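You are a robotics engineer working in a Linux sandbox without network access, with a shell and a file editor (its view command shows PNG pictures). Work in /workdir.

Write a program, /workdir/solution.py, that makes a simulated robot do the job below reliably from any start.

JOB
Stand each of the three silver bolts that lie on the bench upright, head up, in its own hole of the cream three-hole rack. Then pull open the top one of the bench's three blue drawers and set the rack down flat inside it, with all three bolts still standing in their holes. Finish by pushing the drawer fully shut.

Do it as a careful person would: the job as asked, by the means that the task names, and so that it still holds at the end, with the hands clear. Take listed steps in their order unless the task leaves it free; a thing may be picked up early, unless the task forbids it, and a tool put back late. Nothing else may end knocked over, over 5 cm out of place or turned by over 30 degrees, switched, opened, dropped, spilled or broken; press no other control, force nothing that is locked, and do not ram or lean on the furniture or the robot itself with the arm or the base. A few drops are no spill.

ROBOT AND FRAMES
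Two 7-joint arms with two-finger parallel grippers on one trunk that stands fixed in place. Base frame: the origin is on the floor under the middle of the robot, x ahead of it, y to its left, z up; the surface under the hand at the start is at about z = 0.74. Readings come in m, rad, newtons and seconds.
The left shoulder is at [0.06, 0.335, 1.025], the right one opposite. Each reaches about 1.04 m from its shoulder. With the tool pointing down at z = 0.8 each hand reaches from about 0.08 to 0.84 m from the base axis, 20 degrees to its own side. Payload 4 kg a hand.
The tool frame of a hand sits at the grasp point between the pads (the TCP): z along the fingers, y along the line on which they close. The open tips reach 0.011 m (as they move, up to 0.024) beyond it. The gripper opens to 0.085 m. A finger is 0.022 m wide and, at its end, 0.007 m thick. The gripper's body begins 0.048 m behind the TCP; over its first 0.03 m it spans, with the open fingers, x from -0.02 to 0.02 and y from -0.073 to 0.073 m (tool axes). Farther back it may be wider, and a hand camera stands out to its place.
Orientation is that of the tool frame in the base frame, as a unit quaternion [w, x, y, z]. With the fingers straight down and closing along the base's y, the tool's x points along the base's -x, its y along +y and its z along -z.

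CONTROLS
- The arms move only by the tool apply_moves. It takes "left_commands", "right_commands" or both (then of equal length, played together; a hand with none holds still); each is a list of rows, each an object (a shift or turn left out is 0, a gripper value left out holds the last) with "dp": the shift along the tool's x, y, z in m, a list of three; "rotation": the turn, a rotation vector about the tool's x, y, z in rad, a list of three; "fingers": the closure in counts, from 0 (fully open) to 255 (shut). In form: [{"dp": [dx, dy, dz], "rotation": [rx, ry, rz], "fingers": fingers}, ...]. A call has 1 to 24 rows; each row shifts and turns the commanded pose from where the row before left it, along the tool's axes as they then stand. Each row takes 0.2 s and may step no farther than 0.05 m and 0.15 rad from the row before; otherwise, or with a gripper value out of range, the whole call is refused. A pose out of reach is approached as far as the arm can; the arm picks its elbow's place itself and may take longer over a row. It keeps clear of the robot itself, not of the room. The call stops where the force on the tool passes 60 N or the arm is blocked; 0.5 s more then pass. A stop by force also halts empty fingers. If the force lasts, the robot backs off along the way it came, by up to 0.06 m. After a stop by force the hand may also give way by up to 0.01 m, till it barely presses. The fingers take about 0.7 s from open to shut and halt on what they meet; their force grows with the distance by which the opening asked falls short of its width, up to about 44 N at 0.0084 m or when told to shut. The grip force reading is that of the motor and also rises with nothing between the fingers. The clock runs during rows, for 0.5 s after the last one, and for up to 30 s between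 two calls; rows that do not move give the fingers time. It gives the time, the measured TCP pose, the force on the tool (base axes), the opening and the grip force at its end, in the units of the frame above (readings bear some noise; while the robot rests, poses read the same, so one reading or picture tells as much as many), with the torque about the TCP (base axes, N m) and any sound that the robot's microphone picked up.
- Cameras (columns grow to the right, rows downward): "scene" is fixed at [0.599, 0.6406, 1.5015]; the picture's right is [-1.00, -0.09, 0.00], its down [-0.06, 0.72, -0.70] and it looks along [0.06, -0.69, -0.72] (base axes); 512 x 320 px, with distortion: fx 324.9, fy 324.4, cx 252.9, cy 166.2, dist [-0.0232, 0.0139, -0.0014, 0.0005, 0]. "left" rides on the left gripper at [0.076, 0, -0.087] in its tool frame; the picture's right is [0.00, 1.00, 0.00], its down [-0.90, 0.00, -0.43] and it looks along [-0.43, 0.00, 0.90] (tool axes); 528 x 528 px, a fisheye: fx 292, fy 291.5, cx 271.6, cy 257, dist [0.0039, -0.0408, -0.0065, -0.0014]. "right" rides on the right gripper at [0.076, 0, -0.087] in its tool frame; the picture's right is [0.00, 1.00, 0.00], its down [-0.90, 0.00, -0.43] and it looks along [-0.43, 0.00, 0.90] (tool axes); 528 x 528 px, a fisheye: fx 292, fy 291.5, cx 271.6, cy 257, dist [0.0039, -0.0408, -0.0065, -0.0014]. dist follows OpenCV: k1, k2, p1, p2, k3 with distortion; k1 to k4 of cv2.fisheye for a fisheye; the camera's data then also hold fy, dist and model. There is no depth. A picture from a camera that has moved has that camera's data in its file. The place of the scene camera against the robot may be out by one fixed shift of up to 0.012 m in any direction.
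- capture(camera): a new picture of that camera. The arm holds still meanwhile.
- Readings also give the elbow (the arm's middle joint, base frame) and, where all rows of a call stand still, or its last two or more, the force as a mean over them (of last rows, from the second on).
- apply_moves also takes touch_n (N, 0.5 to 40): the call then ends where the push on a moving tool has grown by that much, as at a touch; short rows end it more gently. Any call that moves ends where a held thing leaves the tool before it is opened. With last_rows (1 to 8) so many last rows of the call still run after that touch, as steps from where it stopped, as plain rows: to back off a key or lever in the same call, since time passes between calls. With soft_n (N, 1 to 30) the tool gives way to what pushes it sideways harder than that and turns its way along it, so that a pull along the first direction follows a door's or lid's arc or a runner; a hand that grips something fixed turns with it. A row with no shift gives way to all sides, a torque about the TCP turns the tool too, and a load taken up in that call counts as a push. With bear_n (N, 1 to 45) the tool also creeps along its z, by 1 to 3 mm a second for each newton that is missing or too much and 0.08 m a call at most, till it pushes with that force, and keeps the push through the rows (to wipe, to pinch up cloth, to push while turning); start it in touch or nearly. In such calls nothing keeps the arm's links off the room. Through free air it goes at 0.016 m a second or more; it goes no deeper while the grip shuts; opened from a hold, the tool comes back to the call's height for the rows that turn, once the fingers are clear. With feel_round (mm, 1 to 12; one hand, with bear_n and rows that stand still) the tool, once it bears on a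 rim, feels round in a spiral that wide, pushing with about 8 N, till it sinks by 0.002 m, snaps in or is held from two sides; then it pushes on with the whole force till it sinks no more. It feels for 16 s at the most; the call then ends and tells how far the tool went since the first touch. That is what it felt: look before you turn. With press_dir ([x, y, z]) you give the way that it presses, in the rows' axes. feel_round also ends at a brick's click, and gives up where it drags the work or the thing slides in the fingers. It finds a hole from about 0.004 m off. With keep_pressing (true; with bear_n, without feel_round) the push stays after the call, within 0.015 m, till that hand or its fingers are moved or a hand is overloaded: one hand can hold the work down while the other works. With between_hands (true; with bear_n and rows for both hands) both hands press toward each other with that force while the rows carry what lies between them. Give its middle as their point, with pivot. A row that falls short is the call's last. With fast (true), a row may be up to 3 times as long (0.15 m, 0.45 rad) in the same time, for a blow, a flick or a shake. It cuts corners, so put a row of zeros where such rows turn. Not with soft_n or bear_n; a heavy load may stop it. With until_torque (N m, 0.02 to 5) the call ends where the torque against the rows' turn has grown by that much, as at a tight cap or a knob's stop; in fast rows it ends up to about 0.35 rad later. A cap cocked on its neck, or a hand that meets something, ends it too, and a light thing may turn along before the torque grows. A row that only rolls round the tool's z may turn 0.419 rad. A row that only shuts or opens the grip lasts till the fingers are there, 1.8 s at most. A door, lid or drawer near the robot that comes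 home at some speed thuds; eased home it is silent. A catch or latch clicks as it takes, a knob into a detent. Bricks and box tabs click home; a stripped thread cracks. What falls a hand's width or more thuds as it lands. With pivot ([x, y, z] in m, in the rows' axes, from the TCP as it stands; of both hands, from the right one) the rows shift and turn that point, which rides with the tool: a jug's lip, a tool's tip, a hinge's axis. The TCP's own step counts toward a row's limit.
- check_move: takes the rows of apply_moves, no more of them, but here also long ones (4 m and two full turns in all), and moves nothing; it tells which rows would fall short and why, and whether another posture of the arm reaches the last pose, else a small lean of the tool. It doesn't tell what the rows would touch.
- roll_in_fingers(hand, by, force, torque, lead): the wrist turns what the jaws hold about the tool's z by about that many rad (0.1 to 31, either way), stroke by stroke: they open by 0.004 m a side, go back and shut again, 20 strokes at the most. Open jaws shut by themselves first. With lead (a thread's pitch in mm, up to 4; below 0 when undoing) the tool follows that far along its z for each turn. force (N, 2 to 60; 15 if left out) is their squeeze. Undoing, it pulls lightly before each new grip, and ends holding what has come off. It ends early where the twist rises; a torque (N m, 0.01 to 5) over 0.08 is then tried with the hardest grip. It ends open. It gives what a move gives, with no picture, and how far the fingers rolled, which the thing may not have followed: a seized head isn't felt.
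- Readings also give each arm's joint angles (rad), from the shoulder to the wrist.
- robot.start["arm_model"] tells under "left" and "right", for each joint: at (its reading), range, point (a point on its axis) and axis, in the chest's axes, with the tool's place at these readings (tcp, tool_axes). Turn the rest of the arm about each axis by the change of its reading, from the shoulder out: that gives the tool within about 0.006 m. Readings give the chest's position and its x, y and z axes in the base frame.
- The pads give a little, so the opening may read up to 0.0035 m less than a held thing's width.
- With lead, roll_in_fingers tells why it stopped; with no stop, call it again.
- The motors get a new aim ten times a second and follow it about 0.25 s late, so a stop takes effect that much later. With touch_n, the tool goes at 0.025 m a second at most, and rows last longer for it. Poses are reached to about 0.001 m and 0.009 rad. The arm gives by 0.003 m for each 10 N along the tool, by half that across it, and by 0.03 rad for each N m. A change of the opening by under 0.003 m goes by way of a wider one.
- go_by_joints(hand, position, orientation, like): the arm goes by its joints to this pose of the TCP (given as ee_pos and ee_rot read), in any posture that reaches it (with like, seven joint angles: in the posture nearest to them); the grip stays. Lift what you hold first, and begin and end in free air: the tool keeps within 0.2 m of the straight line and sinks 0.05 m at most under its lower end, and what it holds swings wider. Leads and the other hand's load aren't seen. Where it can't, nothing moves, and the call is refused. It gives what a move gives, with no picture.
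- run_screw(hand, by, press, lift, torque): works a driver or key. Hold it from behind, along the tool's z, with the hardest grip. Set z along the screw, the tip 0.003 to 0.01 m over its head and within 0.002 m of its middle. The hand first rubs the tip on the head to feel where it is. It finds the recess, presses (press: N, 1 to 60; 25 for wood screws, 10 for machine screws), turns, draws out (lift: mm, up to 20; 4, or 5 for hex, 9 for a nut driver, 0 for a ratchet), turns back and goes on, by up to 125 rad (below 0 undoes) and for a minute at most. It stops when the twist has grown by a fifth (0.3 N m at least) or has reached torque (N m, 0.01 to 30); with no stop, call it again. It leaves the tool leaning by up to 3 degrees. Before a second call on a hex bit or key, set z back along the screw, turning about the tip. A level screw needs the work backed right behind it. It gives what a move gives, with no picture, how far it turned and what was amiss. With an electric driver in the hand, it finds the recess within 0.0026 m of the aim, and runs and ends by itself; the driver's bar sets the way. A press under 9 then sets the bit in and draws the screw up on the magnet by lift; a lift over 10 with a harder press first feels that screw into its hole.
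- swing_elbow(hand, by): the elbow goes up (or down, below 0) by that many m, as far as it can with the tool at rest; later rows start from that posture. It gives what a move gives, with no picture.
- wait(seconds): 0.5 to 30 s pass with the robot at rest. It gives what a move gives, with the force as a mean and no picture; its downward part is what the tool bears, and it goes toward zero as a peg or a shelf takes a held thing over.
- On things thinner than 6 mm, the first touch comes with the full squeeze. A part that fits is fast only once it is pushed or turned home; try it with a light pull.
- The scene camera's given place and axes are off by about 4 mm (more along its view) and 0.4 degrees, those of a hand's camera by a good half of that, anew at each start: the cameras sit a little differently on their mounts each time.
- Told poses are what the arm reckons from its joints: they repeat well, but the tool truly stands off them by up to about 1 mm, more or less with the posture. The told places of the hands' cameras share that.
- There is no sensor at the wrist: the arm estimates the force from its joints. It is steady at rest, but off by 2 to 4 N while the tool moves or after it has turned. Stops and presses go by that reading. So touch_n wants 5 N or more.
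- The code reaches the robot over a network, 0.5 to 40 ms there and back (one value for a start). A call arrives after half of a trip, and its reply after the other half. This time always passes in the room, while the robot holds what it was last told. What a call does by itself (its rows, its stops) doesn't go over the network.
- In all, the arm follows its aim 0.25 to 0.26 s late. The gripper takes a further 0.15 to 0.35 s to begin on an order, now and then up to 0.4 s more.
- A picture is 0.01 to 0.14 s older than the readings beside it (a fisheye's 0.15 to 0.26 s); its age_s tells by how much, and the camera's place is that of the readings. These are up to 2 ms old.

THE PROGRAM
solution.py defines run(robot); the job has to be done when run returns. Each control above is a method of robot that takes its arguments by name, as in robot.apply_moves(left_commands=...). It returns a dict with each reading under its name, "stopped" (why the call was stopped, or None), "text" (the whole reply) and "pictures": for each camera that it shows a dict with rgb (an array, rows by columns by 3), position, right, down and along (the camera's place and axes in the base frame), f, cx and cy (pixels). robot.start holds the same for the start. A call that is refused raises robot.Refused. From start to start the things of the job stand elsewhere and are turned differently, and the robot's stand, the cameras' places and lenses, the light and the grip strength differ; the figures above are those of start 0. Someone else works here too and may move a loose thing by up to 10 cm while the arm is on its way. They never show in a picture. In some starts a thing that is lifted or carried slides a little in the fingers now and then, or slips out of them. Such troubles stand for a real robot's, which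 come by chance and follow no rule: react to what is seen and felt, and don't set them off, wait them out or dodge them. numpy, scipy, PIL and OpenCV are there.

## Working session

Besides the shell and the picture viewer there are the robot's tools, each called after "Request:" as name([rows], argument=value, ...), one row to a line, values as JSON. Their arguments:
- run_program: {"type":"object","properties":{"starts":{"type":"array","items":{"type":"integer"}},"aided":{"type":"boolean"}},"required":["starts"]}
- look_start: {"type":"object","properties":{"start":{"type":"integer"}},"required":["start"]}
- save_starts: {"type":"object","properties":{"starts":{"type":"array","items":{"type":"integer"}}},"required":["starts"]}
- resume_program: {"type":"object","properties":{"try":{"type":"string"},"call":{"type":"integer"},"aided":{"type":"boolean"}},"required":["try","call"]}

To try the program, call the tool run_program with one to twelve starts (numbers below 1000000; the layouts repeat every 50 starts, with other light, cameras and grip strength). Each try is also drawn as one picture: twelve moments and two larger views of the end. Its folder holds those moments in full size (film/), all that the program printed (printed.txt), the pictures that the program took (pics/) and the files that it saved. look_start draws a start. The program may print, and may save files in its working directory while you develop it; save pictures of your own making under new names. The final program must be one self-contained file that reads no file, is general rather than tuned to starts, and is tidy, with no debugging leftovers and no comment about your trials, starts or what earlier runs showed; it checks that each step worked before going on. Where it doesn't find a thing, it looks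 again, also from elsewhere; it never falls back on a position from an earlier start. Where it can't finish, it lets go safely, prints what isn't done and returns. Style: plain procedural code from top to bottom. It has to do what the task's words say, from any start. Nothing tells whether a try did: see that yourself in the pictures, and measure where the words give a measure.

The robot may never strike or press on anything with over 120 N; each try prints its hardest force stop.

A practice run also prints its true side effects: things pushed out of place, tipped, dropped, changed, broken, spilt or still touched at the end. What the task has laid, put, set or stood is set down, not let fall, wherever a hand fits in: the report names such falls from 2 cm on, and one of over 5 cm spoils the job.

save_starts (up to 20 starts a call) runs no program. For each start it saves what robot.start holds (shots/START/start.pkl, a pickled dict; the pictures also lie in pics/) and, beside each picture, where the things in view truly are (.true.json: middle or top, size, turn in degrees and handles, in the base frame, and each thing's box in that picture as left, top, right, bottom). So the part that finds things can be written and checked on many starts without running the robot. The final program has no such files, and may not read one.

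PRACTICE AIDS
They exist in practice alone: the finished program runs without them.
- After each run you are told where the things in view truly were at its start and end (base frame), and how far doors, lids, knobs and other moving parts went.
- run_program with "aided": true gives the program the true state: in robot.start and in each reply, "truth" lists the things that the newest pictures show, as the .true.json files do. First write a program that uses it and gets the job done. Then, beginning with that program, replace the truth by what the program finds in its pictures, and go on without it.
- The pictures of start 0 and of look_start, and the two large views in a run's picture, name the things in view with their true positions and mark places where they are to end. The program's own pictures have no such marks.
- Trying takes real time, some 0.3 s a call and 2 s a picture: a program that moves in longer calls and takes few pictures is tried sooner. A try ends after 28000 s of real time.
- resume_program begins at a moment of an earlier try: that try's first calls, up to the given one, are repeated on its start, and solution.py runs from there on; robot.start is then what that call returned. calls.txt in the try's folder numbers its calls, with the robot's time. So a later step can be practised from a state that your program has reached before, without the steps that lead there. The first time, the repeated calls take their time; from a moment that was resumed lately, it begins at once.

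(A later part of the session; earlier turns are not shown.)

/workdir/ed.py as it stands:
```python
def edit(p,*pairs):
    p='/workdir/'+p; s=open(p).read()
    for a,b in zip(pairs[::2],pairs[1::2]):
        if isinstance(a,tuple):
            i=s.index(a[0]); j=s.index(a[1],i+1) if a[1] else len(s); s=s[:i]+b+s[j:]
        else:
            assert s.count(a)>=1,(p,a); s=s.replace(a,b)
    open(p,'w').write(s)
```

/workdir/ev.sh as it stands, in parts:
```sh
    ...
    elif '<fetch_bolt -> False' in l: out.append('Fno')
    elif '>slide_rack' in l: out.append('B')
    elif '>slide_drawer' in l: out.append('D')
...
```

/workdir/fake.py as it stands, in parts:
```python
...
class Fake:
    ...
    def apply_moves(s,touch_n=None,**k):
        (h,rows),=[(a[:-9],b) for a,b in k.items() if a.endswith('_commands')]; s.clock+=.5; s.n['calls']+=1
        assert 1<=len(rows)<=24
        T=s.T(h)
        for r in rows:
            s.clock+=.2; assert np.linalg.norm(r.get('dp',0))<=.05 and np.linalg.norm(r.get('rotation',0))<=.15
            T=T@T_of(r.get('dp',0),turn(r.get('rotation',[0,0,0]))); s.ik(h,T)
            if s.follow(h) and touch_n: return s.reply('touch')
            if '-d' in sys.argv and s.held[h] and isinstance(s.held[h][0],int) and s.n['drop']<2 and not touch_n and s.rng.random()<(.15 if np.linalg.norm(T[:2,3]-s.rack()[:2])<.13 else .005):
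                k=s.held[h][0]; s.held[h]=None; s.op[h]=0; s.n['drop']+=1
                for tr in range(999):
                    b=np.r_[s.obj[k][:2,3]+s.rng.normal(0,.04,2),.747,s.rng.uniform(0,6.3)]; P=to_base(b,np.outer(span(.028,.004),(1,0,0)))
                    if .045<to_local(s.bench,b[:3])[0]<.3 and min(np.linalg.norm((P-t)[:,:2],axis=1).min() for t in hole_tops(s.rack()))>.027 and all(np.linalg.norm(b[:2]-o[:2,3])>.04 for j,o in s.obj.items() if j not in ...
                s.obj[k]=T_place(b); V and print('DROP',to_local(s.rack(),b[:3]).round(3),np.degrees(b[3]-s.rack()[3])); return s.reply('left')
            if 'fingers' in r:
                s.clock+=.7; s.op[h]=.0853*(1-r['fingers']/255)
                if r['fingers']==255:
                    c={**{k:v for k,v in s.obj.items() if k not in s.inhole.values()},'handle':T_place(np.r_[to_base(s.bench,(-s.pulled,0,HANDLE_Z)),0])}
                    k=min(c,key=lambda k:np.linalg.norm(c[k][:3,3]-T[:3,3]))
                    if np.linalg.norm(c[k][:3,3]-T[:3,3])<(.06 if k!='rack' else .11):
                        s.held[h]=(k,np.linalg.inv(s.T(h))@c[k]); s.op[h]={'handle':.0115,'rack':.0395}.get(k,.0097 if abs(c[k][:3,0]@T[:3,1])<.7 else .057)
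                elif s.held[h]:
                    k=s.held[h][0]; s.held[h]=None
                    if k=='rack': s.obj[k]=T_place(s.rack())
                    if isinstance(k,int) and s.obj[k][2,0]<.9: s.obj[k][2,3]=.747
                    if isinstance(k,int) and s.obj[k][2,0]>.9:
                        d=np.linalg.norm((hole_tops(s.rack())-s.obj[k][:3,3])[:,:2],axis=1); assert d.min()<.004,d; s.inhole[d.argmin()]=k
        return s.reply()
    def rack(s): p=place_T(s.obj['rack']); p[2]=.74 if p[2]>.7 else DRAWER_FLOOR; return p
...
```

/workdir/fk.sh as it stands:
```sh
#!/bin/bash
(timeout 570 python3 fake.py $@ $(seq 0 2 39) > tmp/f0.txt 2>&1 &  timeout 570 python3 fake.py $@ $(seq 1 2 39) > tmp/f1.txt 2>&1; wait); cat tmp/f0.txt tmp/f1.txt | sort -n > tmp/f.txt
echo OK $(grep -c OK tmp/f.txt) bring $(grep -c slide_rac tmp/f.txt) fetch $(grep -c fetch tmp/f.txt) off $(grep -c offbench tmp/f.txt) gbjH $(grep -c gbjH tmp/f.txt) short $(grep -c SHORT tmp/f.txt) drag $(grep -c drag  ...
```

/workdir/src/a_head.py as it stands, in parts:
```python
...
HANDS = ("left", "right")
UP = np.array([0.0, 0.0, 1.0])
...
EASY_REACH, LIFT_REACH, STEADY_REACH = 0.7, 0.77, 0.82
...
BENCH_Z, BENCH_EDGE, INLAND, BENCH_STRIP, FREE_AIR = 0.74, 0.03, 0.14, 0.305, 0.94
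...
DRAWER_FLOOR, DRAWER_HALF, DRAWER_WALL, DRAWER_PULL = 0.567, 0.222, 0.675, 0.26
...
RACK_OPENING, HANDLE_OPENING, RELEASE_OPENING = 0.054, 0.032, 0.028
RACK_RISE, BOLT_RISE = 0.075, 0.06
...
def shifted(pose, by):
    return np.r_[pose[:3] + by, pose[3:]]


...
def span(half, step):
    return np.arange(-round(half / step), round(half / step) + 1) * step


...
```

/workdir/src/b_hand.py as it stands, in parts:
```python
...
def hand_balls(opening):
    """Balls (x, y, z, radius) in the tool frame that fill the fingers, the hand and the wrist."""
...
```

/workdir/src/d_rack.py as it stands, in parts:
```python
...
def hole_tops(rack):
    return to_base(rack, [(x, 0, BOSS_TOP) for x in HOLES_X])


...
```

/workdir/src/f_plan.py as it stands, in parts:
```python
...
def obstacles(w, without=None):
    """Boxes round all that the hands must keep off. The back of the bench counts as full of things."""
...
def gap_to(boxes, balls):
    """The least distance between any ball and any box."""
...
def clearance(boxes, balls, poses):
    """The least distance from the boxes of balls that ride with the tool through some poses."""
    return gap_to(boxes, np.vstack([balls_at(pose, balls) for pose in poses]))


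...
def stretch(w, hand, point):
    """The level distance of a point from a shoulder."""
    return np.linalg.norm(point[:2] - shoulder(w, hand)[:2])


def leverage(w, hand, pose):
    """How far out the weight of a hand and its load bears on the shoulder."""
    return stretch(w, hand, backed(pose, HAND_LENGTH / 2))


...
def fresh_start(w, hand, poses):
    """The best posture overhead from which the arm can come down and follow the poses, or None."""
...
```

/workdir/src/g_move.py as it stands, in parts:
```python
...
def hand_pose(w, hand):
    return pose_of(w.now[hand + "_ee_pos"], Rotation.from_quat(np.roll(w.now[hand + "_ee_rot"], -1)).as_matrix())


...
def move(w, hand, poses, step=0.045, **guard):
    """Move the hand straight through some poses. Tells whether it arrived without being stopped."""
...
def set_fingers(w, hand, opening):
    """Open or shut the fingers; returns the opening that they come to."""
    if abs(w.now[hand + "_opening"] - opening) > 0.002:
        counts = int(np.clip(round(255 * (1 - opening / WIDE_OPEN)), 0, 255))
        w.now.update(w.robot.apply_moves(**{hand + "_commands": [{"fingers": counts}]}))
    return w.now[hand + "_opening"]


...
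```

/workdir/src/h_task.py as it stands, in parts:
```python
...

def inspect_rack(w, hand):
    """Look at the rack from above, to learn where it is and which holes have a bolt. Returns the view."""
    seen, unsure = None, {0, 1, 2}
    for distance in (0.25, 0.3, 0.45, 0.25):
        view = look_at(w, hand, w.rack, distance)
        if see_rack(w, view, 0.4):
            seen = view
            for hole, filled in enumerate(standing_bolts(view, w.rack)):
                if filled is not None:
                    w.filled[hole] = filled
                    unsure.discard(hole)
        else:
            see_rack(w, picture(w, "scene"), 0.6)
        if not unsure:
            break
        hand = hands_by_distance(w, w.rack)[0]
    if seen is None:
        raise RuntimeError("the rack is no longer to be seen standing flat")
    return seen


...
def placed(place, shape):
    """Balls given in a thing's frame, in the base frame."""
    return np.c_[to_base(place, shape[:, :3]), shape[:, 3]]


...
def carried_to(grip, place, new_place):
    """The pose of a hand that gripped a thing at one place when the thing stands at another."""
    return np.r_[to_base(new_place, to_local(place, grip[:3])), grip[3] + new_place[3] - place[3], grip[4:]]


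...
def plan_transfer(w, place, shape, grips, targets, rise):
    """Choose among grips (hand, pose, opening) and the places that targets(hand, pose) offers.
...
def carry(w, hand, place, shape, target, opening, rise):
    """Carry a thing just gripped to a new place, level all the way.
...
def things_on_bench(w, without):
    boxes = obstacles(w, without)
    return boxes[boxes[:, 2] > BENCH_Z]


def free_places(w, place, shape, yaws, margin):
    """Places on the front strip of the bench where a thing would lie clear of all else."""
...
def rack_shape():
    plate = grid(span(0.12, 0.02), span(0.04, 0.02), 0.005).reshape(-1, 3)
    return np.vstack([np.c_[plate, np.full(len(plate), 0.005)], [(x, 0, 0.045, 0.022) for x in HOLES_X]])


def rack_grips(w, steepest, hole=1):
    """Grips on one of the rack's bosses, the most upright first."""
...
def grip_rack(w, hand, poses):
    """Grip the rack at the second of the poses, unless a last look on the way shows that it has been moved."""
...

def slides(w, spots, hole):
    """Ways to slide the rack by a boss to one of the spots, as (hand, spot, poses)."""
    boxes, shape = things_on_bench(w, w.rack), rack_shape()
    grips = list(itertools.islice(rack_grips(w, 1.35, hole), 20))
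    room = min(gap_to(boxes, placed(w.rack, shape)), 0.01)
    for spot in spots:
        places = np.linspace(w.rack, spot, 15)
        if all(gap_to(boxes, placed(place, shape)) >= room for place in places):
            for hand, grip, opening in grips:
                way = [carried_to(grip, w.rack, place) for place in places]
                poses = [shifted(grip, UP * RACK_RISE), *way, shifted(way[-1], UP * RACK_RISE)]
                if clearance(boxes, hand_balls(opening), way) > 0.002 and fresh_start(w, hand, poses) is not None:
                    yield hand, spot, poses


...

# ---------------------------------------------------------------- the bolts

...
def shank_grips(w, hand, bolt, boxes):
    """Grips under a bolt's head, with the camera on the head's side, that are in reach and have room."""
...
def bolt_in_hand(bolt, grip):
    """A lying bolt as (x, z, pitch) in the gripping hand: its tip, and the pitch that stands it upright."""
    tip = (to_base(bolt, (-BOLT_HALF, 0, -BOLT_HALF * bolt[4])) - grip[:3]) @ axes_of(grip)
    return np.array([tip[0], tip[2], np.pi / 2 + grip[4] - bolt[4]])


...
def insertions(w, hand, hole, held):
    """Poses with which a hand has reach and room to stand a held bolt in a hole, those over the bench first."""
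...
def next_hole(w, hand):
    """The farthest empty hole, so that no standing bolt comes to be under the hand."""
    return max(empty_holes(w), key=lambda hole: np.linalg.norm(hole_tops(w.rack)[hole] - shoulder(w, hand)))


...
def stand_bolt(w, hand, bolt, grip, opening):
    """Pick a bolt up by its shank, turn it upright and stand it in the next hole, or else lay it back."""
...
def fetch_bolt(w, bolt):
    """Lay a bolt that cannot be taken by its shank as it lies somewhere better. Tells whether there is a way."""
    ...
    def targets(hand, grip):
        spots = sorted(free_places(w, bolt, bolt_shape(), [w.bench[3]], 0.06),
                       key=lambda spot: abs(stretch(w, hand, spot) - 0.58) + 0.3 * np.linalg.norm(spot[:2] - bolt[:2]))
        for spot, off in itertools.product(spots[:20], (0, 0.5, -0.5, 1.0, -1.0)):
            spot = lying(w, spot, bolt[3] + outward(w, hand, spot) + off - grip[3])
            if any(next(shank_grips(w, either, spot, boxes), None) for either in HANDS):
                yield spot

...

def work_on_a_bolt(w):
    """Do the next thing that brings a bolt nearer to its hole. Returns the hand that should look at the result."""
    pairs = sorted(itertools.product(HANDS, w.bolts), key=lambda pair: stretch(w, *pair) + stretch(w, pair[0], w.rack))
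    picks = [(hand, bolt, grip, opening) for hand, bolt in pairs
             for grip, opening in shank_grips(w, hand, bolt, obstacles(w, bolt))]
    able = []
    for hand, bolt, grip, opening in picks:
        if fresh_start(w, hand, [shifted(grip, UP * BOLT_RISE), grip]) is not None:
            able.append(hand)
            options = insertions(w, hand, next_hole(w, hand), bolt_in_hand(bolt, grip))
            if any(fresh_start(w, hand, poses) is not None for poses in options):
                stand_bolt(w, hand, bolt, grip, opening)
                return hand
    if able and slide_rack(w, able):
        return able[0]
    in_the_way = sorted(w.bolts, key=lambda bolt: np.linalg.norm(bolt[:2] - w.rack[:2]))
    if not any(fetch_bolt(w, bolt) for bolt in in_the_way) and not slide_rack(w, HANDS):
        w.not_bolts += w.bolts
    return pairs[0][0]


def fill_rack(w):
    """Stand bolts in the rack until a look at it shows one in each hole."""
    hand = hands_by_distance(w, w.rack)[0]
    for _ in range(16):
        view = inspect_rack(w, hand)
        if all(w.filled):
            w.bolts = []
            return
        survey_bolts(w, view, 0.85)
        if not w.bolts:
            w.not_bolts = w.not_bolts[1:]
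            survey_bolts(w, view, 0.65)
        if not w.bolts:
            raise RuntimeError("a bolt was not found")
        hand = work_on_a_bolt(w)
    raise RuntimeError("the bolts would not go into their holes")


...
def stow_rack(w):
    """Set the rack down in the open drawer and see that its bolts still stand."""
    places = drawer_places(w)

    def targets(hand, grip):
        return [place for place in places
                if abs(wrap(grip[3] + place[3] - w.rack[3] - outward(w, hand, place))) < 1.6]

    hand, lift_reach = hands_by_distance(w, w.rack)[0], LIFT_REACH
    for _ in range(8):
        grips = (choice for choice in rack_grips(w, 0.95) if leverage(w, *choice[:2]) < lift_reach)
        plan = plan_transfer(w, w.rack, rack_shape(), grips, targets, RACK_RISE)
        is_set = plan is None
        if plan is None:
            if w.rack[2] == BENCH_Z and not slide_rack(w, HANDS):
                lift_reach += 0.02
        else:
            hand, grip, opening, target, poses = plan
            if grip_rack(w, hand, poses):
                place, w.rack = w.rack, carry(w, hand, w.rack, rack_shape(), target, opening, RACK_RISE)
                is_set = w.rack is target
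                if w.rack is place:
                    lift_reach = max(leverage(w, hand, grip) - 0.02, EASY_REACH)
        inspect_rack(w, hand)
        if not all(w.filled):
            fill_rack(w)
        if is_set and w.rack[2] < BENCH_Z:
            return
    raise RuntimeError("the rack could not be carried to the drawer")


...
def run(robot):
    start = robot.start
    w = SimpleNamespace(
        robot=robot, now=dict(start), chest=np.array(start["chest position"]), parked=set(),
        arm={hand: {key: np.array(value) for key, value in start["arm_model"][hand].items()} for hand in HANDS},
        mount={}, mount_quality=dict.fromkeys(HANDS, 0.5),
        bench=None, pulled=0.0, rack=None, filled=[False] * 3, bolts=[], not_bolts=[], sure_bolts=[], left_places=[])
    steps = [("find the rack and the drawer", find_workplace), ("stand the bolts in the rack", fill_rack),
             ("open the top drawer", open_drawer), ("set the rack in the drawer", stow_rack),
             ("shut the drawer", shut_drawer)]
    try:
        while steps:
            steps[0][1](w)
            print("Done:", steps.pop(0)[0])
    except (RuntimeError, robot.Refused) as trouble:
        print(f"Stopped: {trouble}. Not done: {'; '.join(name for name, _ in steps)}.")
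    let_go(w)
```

```bash
cd /workdir && for a in "34" "-r1 17" "-r1 23"; do python3 fake.py -v -d $a | grep -v -E 'off|< grip_rack True|< stand|change_p' | cut -c1-170 | awk '/DROP/{n=0;buf=""} n++<9{buf=buf"\n"$0} END{print buf}'; done
```

```text
DROP [-0.099  0.073  0.007] 171.42125773187635
81 < move  right ([0.656 -0.358 0.797 -0.735 -0.1 0] [0.786 -0.186 0.824 -0.167 0.35 0] [0.884 0.019 0.851 0.401 0.8 0] [0.884 0.019 0.851 0.401 0.8 0]) 0.03 False cpu 0.
84 > slide_rack  (right ..8.. right right)
84 > grip_rack  right ([0.913 -0.017 0.848 0.351 0.91 0] ..17.. [0.966 -0.07 0.773 0.351 0.91 0] [0.966 -0.07 0.848 0.351 0.91 0])
97 < slide_rack True cpu 0.3
100 > slide_rack  (right ..8.. right right)
100 > grip_rack  left ([0.965 -0.062 0.845 -0.409 1.17 0] ..17.. [0.983 0.062 0.77 -0.409 1.17 0] [0.983 0.062 0.845 -0.409 1.17 0])
120 < slide_rack True cpu 0.4
131 > slide_rack  (right ..8.. right right)

DROP [-0.04   0.031  0.007] 294.63079584786175
69 < move  right ([0.584 -0.248 0.837 -0.663 -0.19 0] [0.723 -0.178 0.837 -0.141 0.305 0] [0.791 -0.037 0.854 0.381 0.8 0] [0.791 -0.037 0.854 0.381 0.8 0]) 0.03 False cp
72 > stand_bolt  right [0.709 -0.251 0.747 1.99 0.07] [0.706 -0.243 0.767 1.99 -0.19 0] 0.032
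98 > fetch_bolt  [0.763 -0.051 0.754 -0.497 0.1]
116 < fetch_bolt True cpu 0.2
119 > stand_bolt  right [0.63 -0.201 0.747 0.224 0.07] [0.638 -0.199 0.767 0.224 -0.19 0] 0.032
142 > fetch_bolt  [0.808 -0.126 0.747 0.806 0.07]
142 < fetch_bolt False cpu 0.1
142 > slide_rack  (left right)

DROP [-0.008 -0.039  0.007] 9.656061717523157
447 < move  right ([0.666 -0.154 0.797 1.84 -0.19 -0] [0.771 -0.111 0.825 1.25 0.305 -0] [0.84 0.025 0.854 0.649 0.8 0] [0.84 0.025 0.854 0.649 0.8 0]) 0.03 False cpu 0.0
450 > stand_bolt  right [0.698 -0.311 0.747 1.02 0.07] [0.703 -0.304 0.767 1.02 -0.19 0] 0.032
Stopped: the bolts would not go into their holes. Not done: stand the bolts in the rack; open the top drawer; set the rack in the drawer; shut the drawer.
23 BAD t475 cpu17 hi0.09 SHORT=1 drop=2 fetch_bol=1 gbj=2 grip_rack=12 slide_rac=13 
```

```bash
cd /workdir && cat > tmp/e.py <<'E'
from ed import edit
edit('src/h_task.py',('def slides(','# ---------------------------------------------------------------- the bolts'),'''def lift_rack(w, targets):
    """Try to carry the rack to one of the places that targets(hand, grip) offers. Tells whether there is a way."""
    grips = (choice for choice in rack_grips(w, 0.95) if leverage(w, *choice[:2]) < w.lift_reach)
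    plan = plan_transfer(w, w.rack, rack_shape(), grips, targets, RACK_RISE)
    if plan is None:
        return False
    hand, grip, opening, target, poses = plan
    if grip_rack(w, hand, poses):
        place = carry(w, hand, w.rack, rack_shape(), target, opening, RACK_RISE)
        if place is w.rack:
            w.lift_reach = max(leverage(w, hand, grip) - 0.02, EASY_REACH)
        w.rack, w.rack_slipped = place, place is not target and place is not w.rack
    return True


def slides(w, spots, hole):
    """Ways to slide the rack by a boss to one of the spots, as (hand, spot, poses)."""
    boxes, shape = things_on_bench(w, w.rack), rack_shape()
    grips = list(itertools.islice(rack_grips(w, 1.35, hole), 20))
    room = min(gap_to(boxes, placed(w.rack, shape)) - 0.002, 0.01)
    for spot in spots:
        places = np.linspace(w.rack, spot, 15)
        if all(gap_to(boxes, placed(place, shape)) > room for place in places):
            for hand, grip, opening in grips:
                way = [carried_to(grip, w.rack, place) for place in places]
                poses = [shifted(grip, UP * RACK_RISE), *way, shifted(way[-1], UP * RACK_RISE)]
                if clearance(boxes, hand_balls(opening), way) > 0.002 and fresh_start(w, hand, poses) is not None:
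                    yield hand, spot, poses


def slide_rack(w, spots):
    """Try to slide the rack to one of some spots, by whichever boss is in reach. Tells whether there is a way."""
    choice = next((slide for hole in (1, 0, 2) for slide in slides(w, spots, hole)), None)
    if choice is None:
        return False
    hand, spot, poses = choice
    if grip_rack(w, hand, poses):
        grip = hand_pose(w, hand)
        move(w, hand, [carried_to(grip, w.rack, place) for place in np.linspace(w.rack, spot, 15)[1:]], 0.012)
        set_fingers(w, hand, RACK_OPENING)
        move(w, hand, [shifted(hand_pose(w, hand), UP * RACK_RISE)], 0.03)
        w.rack = spot
    return True


def shift_rack(w, workers):
    """Move the rack to a new place that is handy for a hand and clear of the bolts. Tells whether there is a way."""
    def strain(spot):
        return min(abs(max(stretch(w, worker, top) for top in hole_tops(spot)) - 0.78) for worker in workers)

    def cost(spot):
        crowding = sum(max(0.16 - np.linalg.norm(hole_tops(spot) - bolt[:3], axis=1).min(), 0) for bolt in w.bolts)
        return (5 * strain(spot) ** 2 + 0.4 * crowding
                + 0.2 * np.linalg.norm(spot[:2] - w.rack[:2]) + 0.03 * abs(spot[3] - w.rack[3]))

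    w.awkward_places.append(w.rack)
    spots = [spot for spot in free_places(w, w.rack, rack_shape(), w.rack[3] + span(1.6, 0.4), 0.04)
             if strain(spot) < max(strain(w.rack) - 0.03, 0.08)
             and all(np.linalg.norm((spot - old) * (1, 1, 0, 0.07)) > 0.04 for old in w.awkward_places)]
    spots.sort(key=cost)
    return slide_rack(w, spots[:300]) or lift_rack(w, lambda hand, grip: spots[:40])


''',
'slide_rack(w, able)','shift_rack(w, set(able))','not slide_rack(w, HANDS):\n        w.not','not shift_rack(w, HANDS):\n        w.not',
'left_places=[])','awkward_places=[],\n        lift_reach=LIFT_REACH, rack_slipped=False)',
'for _ in range(16):','for _ in range(20):',
('    hand, lift_reach = hands_by','    raise RuntimeError("the rack could not be carried'),'''    for _ in range(8):
        liftable = lift_rack(w, targets)
        if not liftable and w.rack[2] == BENCH_Z and not shift_rack(w, HANDS):
            w.lift_reach += 0.02
        fill_rack(w)
        if w.rack[2] == DRAWER_FLOOR and not (w.rack_slipped and liftable):
            return
''',
('def fill_rack','        if all(w.filled):'),'''def fill_rack(w):
    """Stand bolts in the rack until a look at it shows one in each hole."""
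    for _ in range(20):
        view = inspect_rack(w)
''',
'        hand = work_on_a_bolt(w)\n','        work_on_a_bolt(w)\n',
('def work_on_a_bolt','def fill_rack'),'''def work_on_a_bolt(w):
    """Do the next thing that brings a bolt nearer to its hole."""
    pairs = sorted(itertools.product(HANDS, w.bolts), key=lambda pair: stretch(w, *pair) + stretch(w, pair[0], w.rack))
    able = set()
    for hand, bolt in pairs:
        for grip, opening in shank_grips(w, hand, bolt, obstacles(w, bolt)):
            if fresh_start(w, hand, [shifted(grip, UP * BOLT_RISE), grip]) is not None:
                able.add(hand)
                options = insertions(w, hand, next_hole(w, hand), bolt_in_hand(bolt, grip))
                if any(fresh_start(w, hand, poses) is not None for poses in options):
                    stand_bolt(w, hand, bolt, grip, opening)
                    return
    nearest_first = sorted(w.bolts, key=lambda bolt: np.linalg.norm(bolt[:2] - w.rack[:2]))
    if not (able and shift_rack(w, able) or any(fetch_bolt(w, bolt) for bolt in nearest_first) or shift_rack(w, HANDS)):
        w.not_bolts += w.bolts


''',
('def inspect_rack','    for distance in (0.25, 0.3'),'''def inspect_rack(w):
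    """Look at the rack from above, to learn where it is and which holes have a bolt. Returns the view."""
    hand = min(HANDS, key=lambda hand: stretch(w, hand, w.rack) + 0.25 * (hand in w.parked))
    seen, unsure = None, {0, 1, 2}
''')
edit('src/z_debug.py','slide_rack','shift_rack')
edit('ev.sh',"'>slide_rack'","'>shift_rack'")
edit('fk.sh','slide_rac','shift_rac')
edit('fake.py','slide_rack','shift_rack',"assert d.min()<.004","assert d.min()<.01")
E
PYTHONPATH=. python3 tmp/e.py; ./fk.sh; ./fk.sh -d; ./fk.sh -d -r1;  ./fk.sh -d -r2
```

```text
OK 40 bring 16 fetch 10 off 2 gbjH 0 short 0 drag 0
OK 40 bring 18 fetch 36 off 3 gbjH 0 short 38 drag 0
OK 40 bring 14 fetch 39 off 1 gbjH 0 short 40 drag 0
OK 40 bring 11 fetch 37 off 2 gbjH 0 short 40 drag 0
```

```bash
cd /workdir && ls && cat build.sh && cat src/z_debug.py && cat ev.sh && wc -l src/*
```

```text
__pycache__
build.sh
cam.py
dev.py
ed.py
ev.sh
fake.py
fk.sh
lg.sh
mont.py
pics
runs
shots
show.py
solution.py
src
start0
tmp
xlib.py
#!/bin/bash
cd /workdir
if [ "$1" = final ]; then cat src/[a-y]_*.py > solution.py; else cat src/[a-z]_*.py > solution.py; fi
python3 -m py_compile solution.py && wc -l solution.py


# ================================================================ development only
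import pickle, time, sys, functools
import builtins
_LOG = open('log.txt', 'w')
def print(*a, **k):
    builtins.print(*a, **k, file=_LOG, flush=True)
    if a and str(a[0]).startswith(('Stopped', 'real')): builtins.print(*a, **k)
DBG = SimpleNamespace(n=0, truth=[], depth=0, w=None)
def _f(x):
    if isinstance(x, np.ndarray): return '[' + ' '.join('%.4g' % round(v, 4) for v in x.ravel()[:7]) + ']' if x.size <= 7 else '<%s>' % (x.shape,)
    if isinstance(x, (list, tuple)): return '(' + ' '.join(_f(v) for v in (x if len(x) <= 4 else [*x[:1], '..%d..' % len(x), *x[-2:]])) + ')'
    if isinstance(x, SimpleNamespace): return 'v%s' % getattr(x, 'n', '') if hasattr(x, 'rgb') else ''
    if isinstance(x, (float, np.floating)): return '%.4g' % x
    if callable(x) or hasattr(x, '__next__'): return '_'
    return str(x)
def _log(name, before=False):
    f = globals()[name]
    @functools.wraps(f)
    def g(*a, **k):
        if a and isinstance(a[0], SimpleNamespace) and hasattr(a[0], 'now'): DBG.w = a[0]
        head = name + ' ' + ' '.join(_f(x) for x in a) + (' ' + str(k) if k else '')
        if before: print('%6.1f' % DBG.w.now['clock'], ' ' * DBG.depth + '>' + head)
        DBG.depth += 1; t = time.process_time()
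        try: r = f(*a, **k)
        finally: DBG.depth -= 1
        extra = ''
        if name == 'move':
            w, h = a[:2]
            if r and not k: return r
            extra = ' at %s F %s q %s %s' % (_f(hand_pose(w, h)), w.now[h + '_wrist_force'], np.round(w.now[h + '_joint angles'], 2).tolist(), [l[:150] for l in w.now['text'].split('\n') if not l.startswith(('left_', 'right_', 'chest', 'clock')) and 'joints allow' not in l] + [w.now['stopped']])
        if time.process_time() - t > 2: extra += ' cpu %.1f' % (time.process_time() - t)
        print('%6.1f' % DBG.w.now['clock'], ' ' * DBG.depth + (('<' + name) if before else head), '->', _f(r), extra)
        return r
    globals()[name] = g
_make_view = make_view
def make_view(w, camera, pic):
    DBG.w = w; v = _make_view(w, camera, pic); v.n = DBG.n; DBG.n += 1
    v.truth = DBG.truth; DBG.seen = _true(v, 'bolt'); v.opening = w.now.get(camera + '_opening')
    fr = sys._getframe(1); v.tag = []
    while fr: v.tag.append(fr.f_code.co_name); fr = fr.f_back
    d = dict(vars(v), rgb=cv2.imencode('.png', pic['rgb'])[1], clear=np.packbits(v.clear > 0), state={k: getattr(w, k) for k in ('bench', 'pulled', 'rack', 'filled', 'bolts', 'mount')}, clock=w.now['clock'])
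    pickle.dump(d, open('v%03d.pkl' % v.n, 'wb'))
    return v
def _true(view, name): return [t for t in view.truth if t['name'] == name and 'centre' in t]
_see_rack = see_rack
def see_rack(w, view, *a):
    r = _see_rack(w, view, *a)
    for t in _true(view, 'rotor rack'): print('       RACKERR v%d' % view.n, r, _f(1000 * (w.rack[:2] - t['centre'][:2])), '%.1f' % wrap(np.degrees(w.rack[3]) - t['yaw'] - 90, 180), t['tilt'], t['centre'])
    return r
_fit_drawer = fit_drawer
def fit_drawer(view, *a):
    r = _fit_drawer(view, *a)
    for t in _true(view, 'top bench drawer'):
        if r is not None: print('       DRAWERERR v%d' % view.n, _f(1000 * to_local(r, t['handles'][0])[:2]), '%.1f' % np.degrees(wrap(r[3] - bearing(-np.array(t['axis'])))), t['now'])
    return r
_find_bolts = find_bolts
def find_bolts(w, view, around, half, least):
    r = _find_bolts(w, view, around, half, least)
    T = [np.r_[t['centre'], np.radians(t['yaw'] + 181.1)] for t in _true(view, 'bolt')]
    for b in r if T else []:
        t = min(T, key=lambda t: np.linalg.norm(t[:3] - b[:3])); d = 1000 * to_local(t, b[:3]); a = np.degrees(wrap(b[3] - t[3]))
        if half < 0.1 or abs(d).max() > 6 or abs(a) > 8: print('       BOLTERR v%d' % view.n, np.round(d, 1), '%.1f' % a, 'close' * (half < 0.1))
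    return r
_standing_bolts = standing_bolts
def standing_bolts(view, rack):
    r = _standing_bolts(view, rack)
    t = [any(t['tilt'] > 70 and np.linalg.norm(t['centre'] - h) < 0.012 for t in _true(view, 'bolt')) for h in hole_tops(rack)]
    if view.truth and r != t: print('       STANDERR v%d' % view.n, r, t)
    return r
_sink_bolt = sink_bolt
def sink_bolt(w, hand, over, sunk, away):
    pose = hand_pose(w, hand)
    for t in DBG.seen:
        c = (t['centre'] - pose[:3]) @ axes_of(pose)
        if np.linalg.norm(c) < 0.045: print('       HELD', _f(np.round(1000 * c, 1)))
    return _sink_bolt(w, hand, over, sunk, away)
for _n in 'move set_fingers change_posture plan_transfer find_rack spot_drawer fit_drawer see_rack find_bolts standing_bolts sink_bolt take park'.split(): _log(_n)
for _n in 'inspect_rack stand_bolt fetch_bolt shift_rack grip_rack slide_drawer carry survey_bolts'.split(): _log(_n, True)
INJECT = {'bolt': 1, 'rack': 1}
def _inject(robot, name, k):
    if name != 'apply_moves' or 'touch_n' in k: return None
    if not hasattr(DBG, 'rng'): DBG.rng = np.random.default_rng(int(time.time() * 1000) % 100000)
    fr = sys._getframe(2); tag = []
    while fr: tag.append(fr.f_code.co_name); fr = fr.f_back
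    (key, rows), = k.items(); op = DBG.w.now[key[:-9] + '_opening']
    if INJECT['bolt'] and 'sink_bolt' in tag[:3] and len(rows) > 2 and 0.006 < op < 0.012 and DBG.rng.random() < 0.6: INJECT['bolt'] -= 1; n = DBG.rng.integers(1, len(rows) + 1)
    elif INJECT['rack'] and 'carry' in tag[:3] and len(rows) > 8 and 0.035 < op < 0.044: INJECT['rack'] -= 1; n = DBG.rng.integers(len(rows) // 3, len(rows) - 2)
    else: return None
    robot.apply_moves(**{key: rows[:n]}); robot.apply_moves(**{key: [{'fingers': int(255 * (1 - (op + 0.02) / WIDE_OPEN))}]})
    r = robot.apply_moves(**{key: [{'fingers': 255}]}); r['stopped'] = 'injected'; print('       INJECTED', r[key[:-9] + '_ee_pos'], op)
    return r
_run = run
def run(robot):
    class Spy:
        start, Refused = robot.start, robot.Refused
        def __getattr__(self, name):
            def call(**k):
                if DBG.n > 70 and not getattr(DBG, 'cut', 0): DBG.cut = 1; raise RuntimeError('debug cap')
                try: r = _inject(robot, name, k) or getattr(robot, name)(**k)
                except robot.Refused as e: print('       REFUSED', name, e); raise
                DBG.truth = r.get('truth', [])
                for l in r['text'].split('\n'):
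                    if any(s in l for s in ('sound', 'hear', 'thud', 'click', 'left the', 'leaves')): print('       NOTE', r.get('clock'), l[:200])
                return r
            return call
    DBG.truth = robot.start.get('truth', [])
    t = time.time(); _run(Spy()); print('real %.0f cpu %.0f' % (time.time() - t, time.process_time()))
    print('.\n' * 0, end='')
#!/bin/bash
# notable events of all tries in a run
for d in runs/$(printf %03d $1)_start*; do echo -n "${d##*start}: "; python3 - $d/log.txt <<'P'
import sys,re
out=[];last=''
for l in open(sys.argv[1]):
    m=re.search(r' v(\d+)',l); last=m.group(1) if m else last
    if 'INJECTED' in l: out.append('INJ'+('b' if float(l.split()[-1])<.02 else 'R')+'@v'+last)
    elif 'left the tool' in l and 'NOTE' in l: out.append('SLIP@v'+last)
    elif 'thud' in l and 'NOTE' in l: out.append('thud')
    elif 'STANDERR' in l: out.append('STANDERR@v'+last)
    elif 'REFUSED' in l: out.append('REF')
    elif 'RACKERR' in l:
        e=[float(x) for x in l.split('[')[1].split(']')[0].split()]
        if 'False' in l: out.append('norack@v'+last)
        elif max(map(abs,e))>2.6: out.append('rackerr%.1f@v'%max(map(abs,e))+last)
    elif 'BOLTERR' in l:
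        e=[float(x) for x in l.split('[')[1].split(']')[0].split()]
        if 'close' not in l or max(map(abs,e[:2]))>2.6: out.append('bolterr%.0f'%max(map(abs,e[:2]))+'c'*('close' in l)+'@v'+last)
    elif '>stand_bolt' in l: out.append('S')
    elif '>fetch_bolt' in l: out.append('F')
    elif '<fetch_bolt -> False' in l: out.append('Fno')
    elif '>shift_rack' in l: out.append('B')
    elif '>slide_drawer' in l: out.append('D')
    elif '<grip_rack' in l: out.append('G' if 'True' in l else 'Gfail@v'+last)
    elif ' take ' in l and '-> False' in l: out.append('takefail@v'+last)
    elif "'touch_n': 6} -> False" in l: out.append('rim')
    elif ' sink_bolt' in l: out.append('in' if '-> True' in l else 'sinkfail')
    elif ' move ' in l and 'touch_n' not in l.split('->')[0] and '-> False' in l and 'left the tool' not in l and 'injected' not in l: out.append(('blocked' if 'blocked' in l else 'FORCE' if 'force' in l else 'short')+'@'+l.split()[0])
    elif 'change_posture' in l: out.append('P' if '-> True' in l else 'Pno')
    elif l.startswith('Stopped'): out.append(l[:60])
print(' '.join(out),'| v'+last)
P
done
  105 src/a_head.py
   30 src/b_hand.py
  164 src/c_cam.py
  122 src/d_rack.py
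  134 src/e_bolt.py
  215 src/f_plan.py
  134 src/g_move.py
  657 src/h_task.py
  110 src/z_debug.py
 1671 total
```

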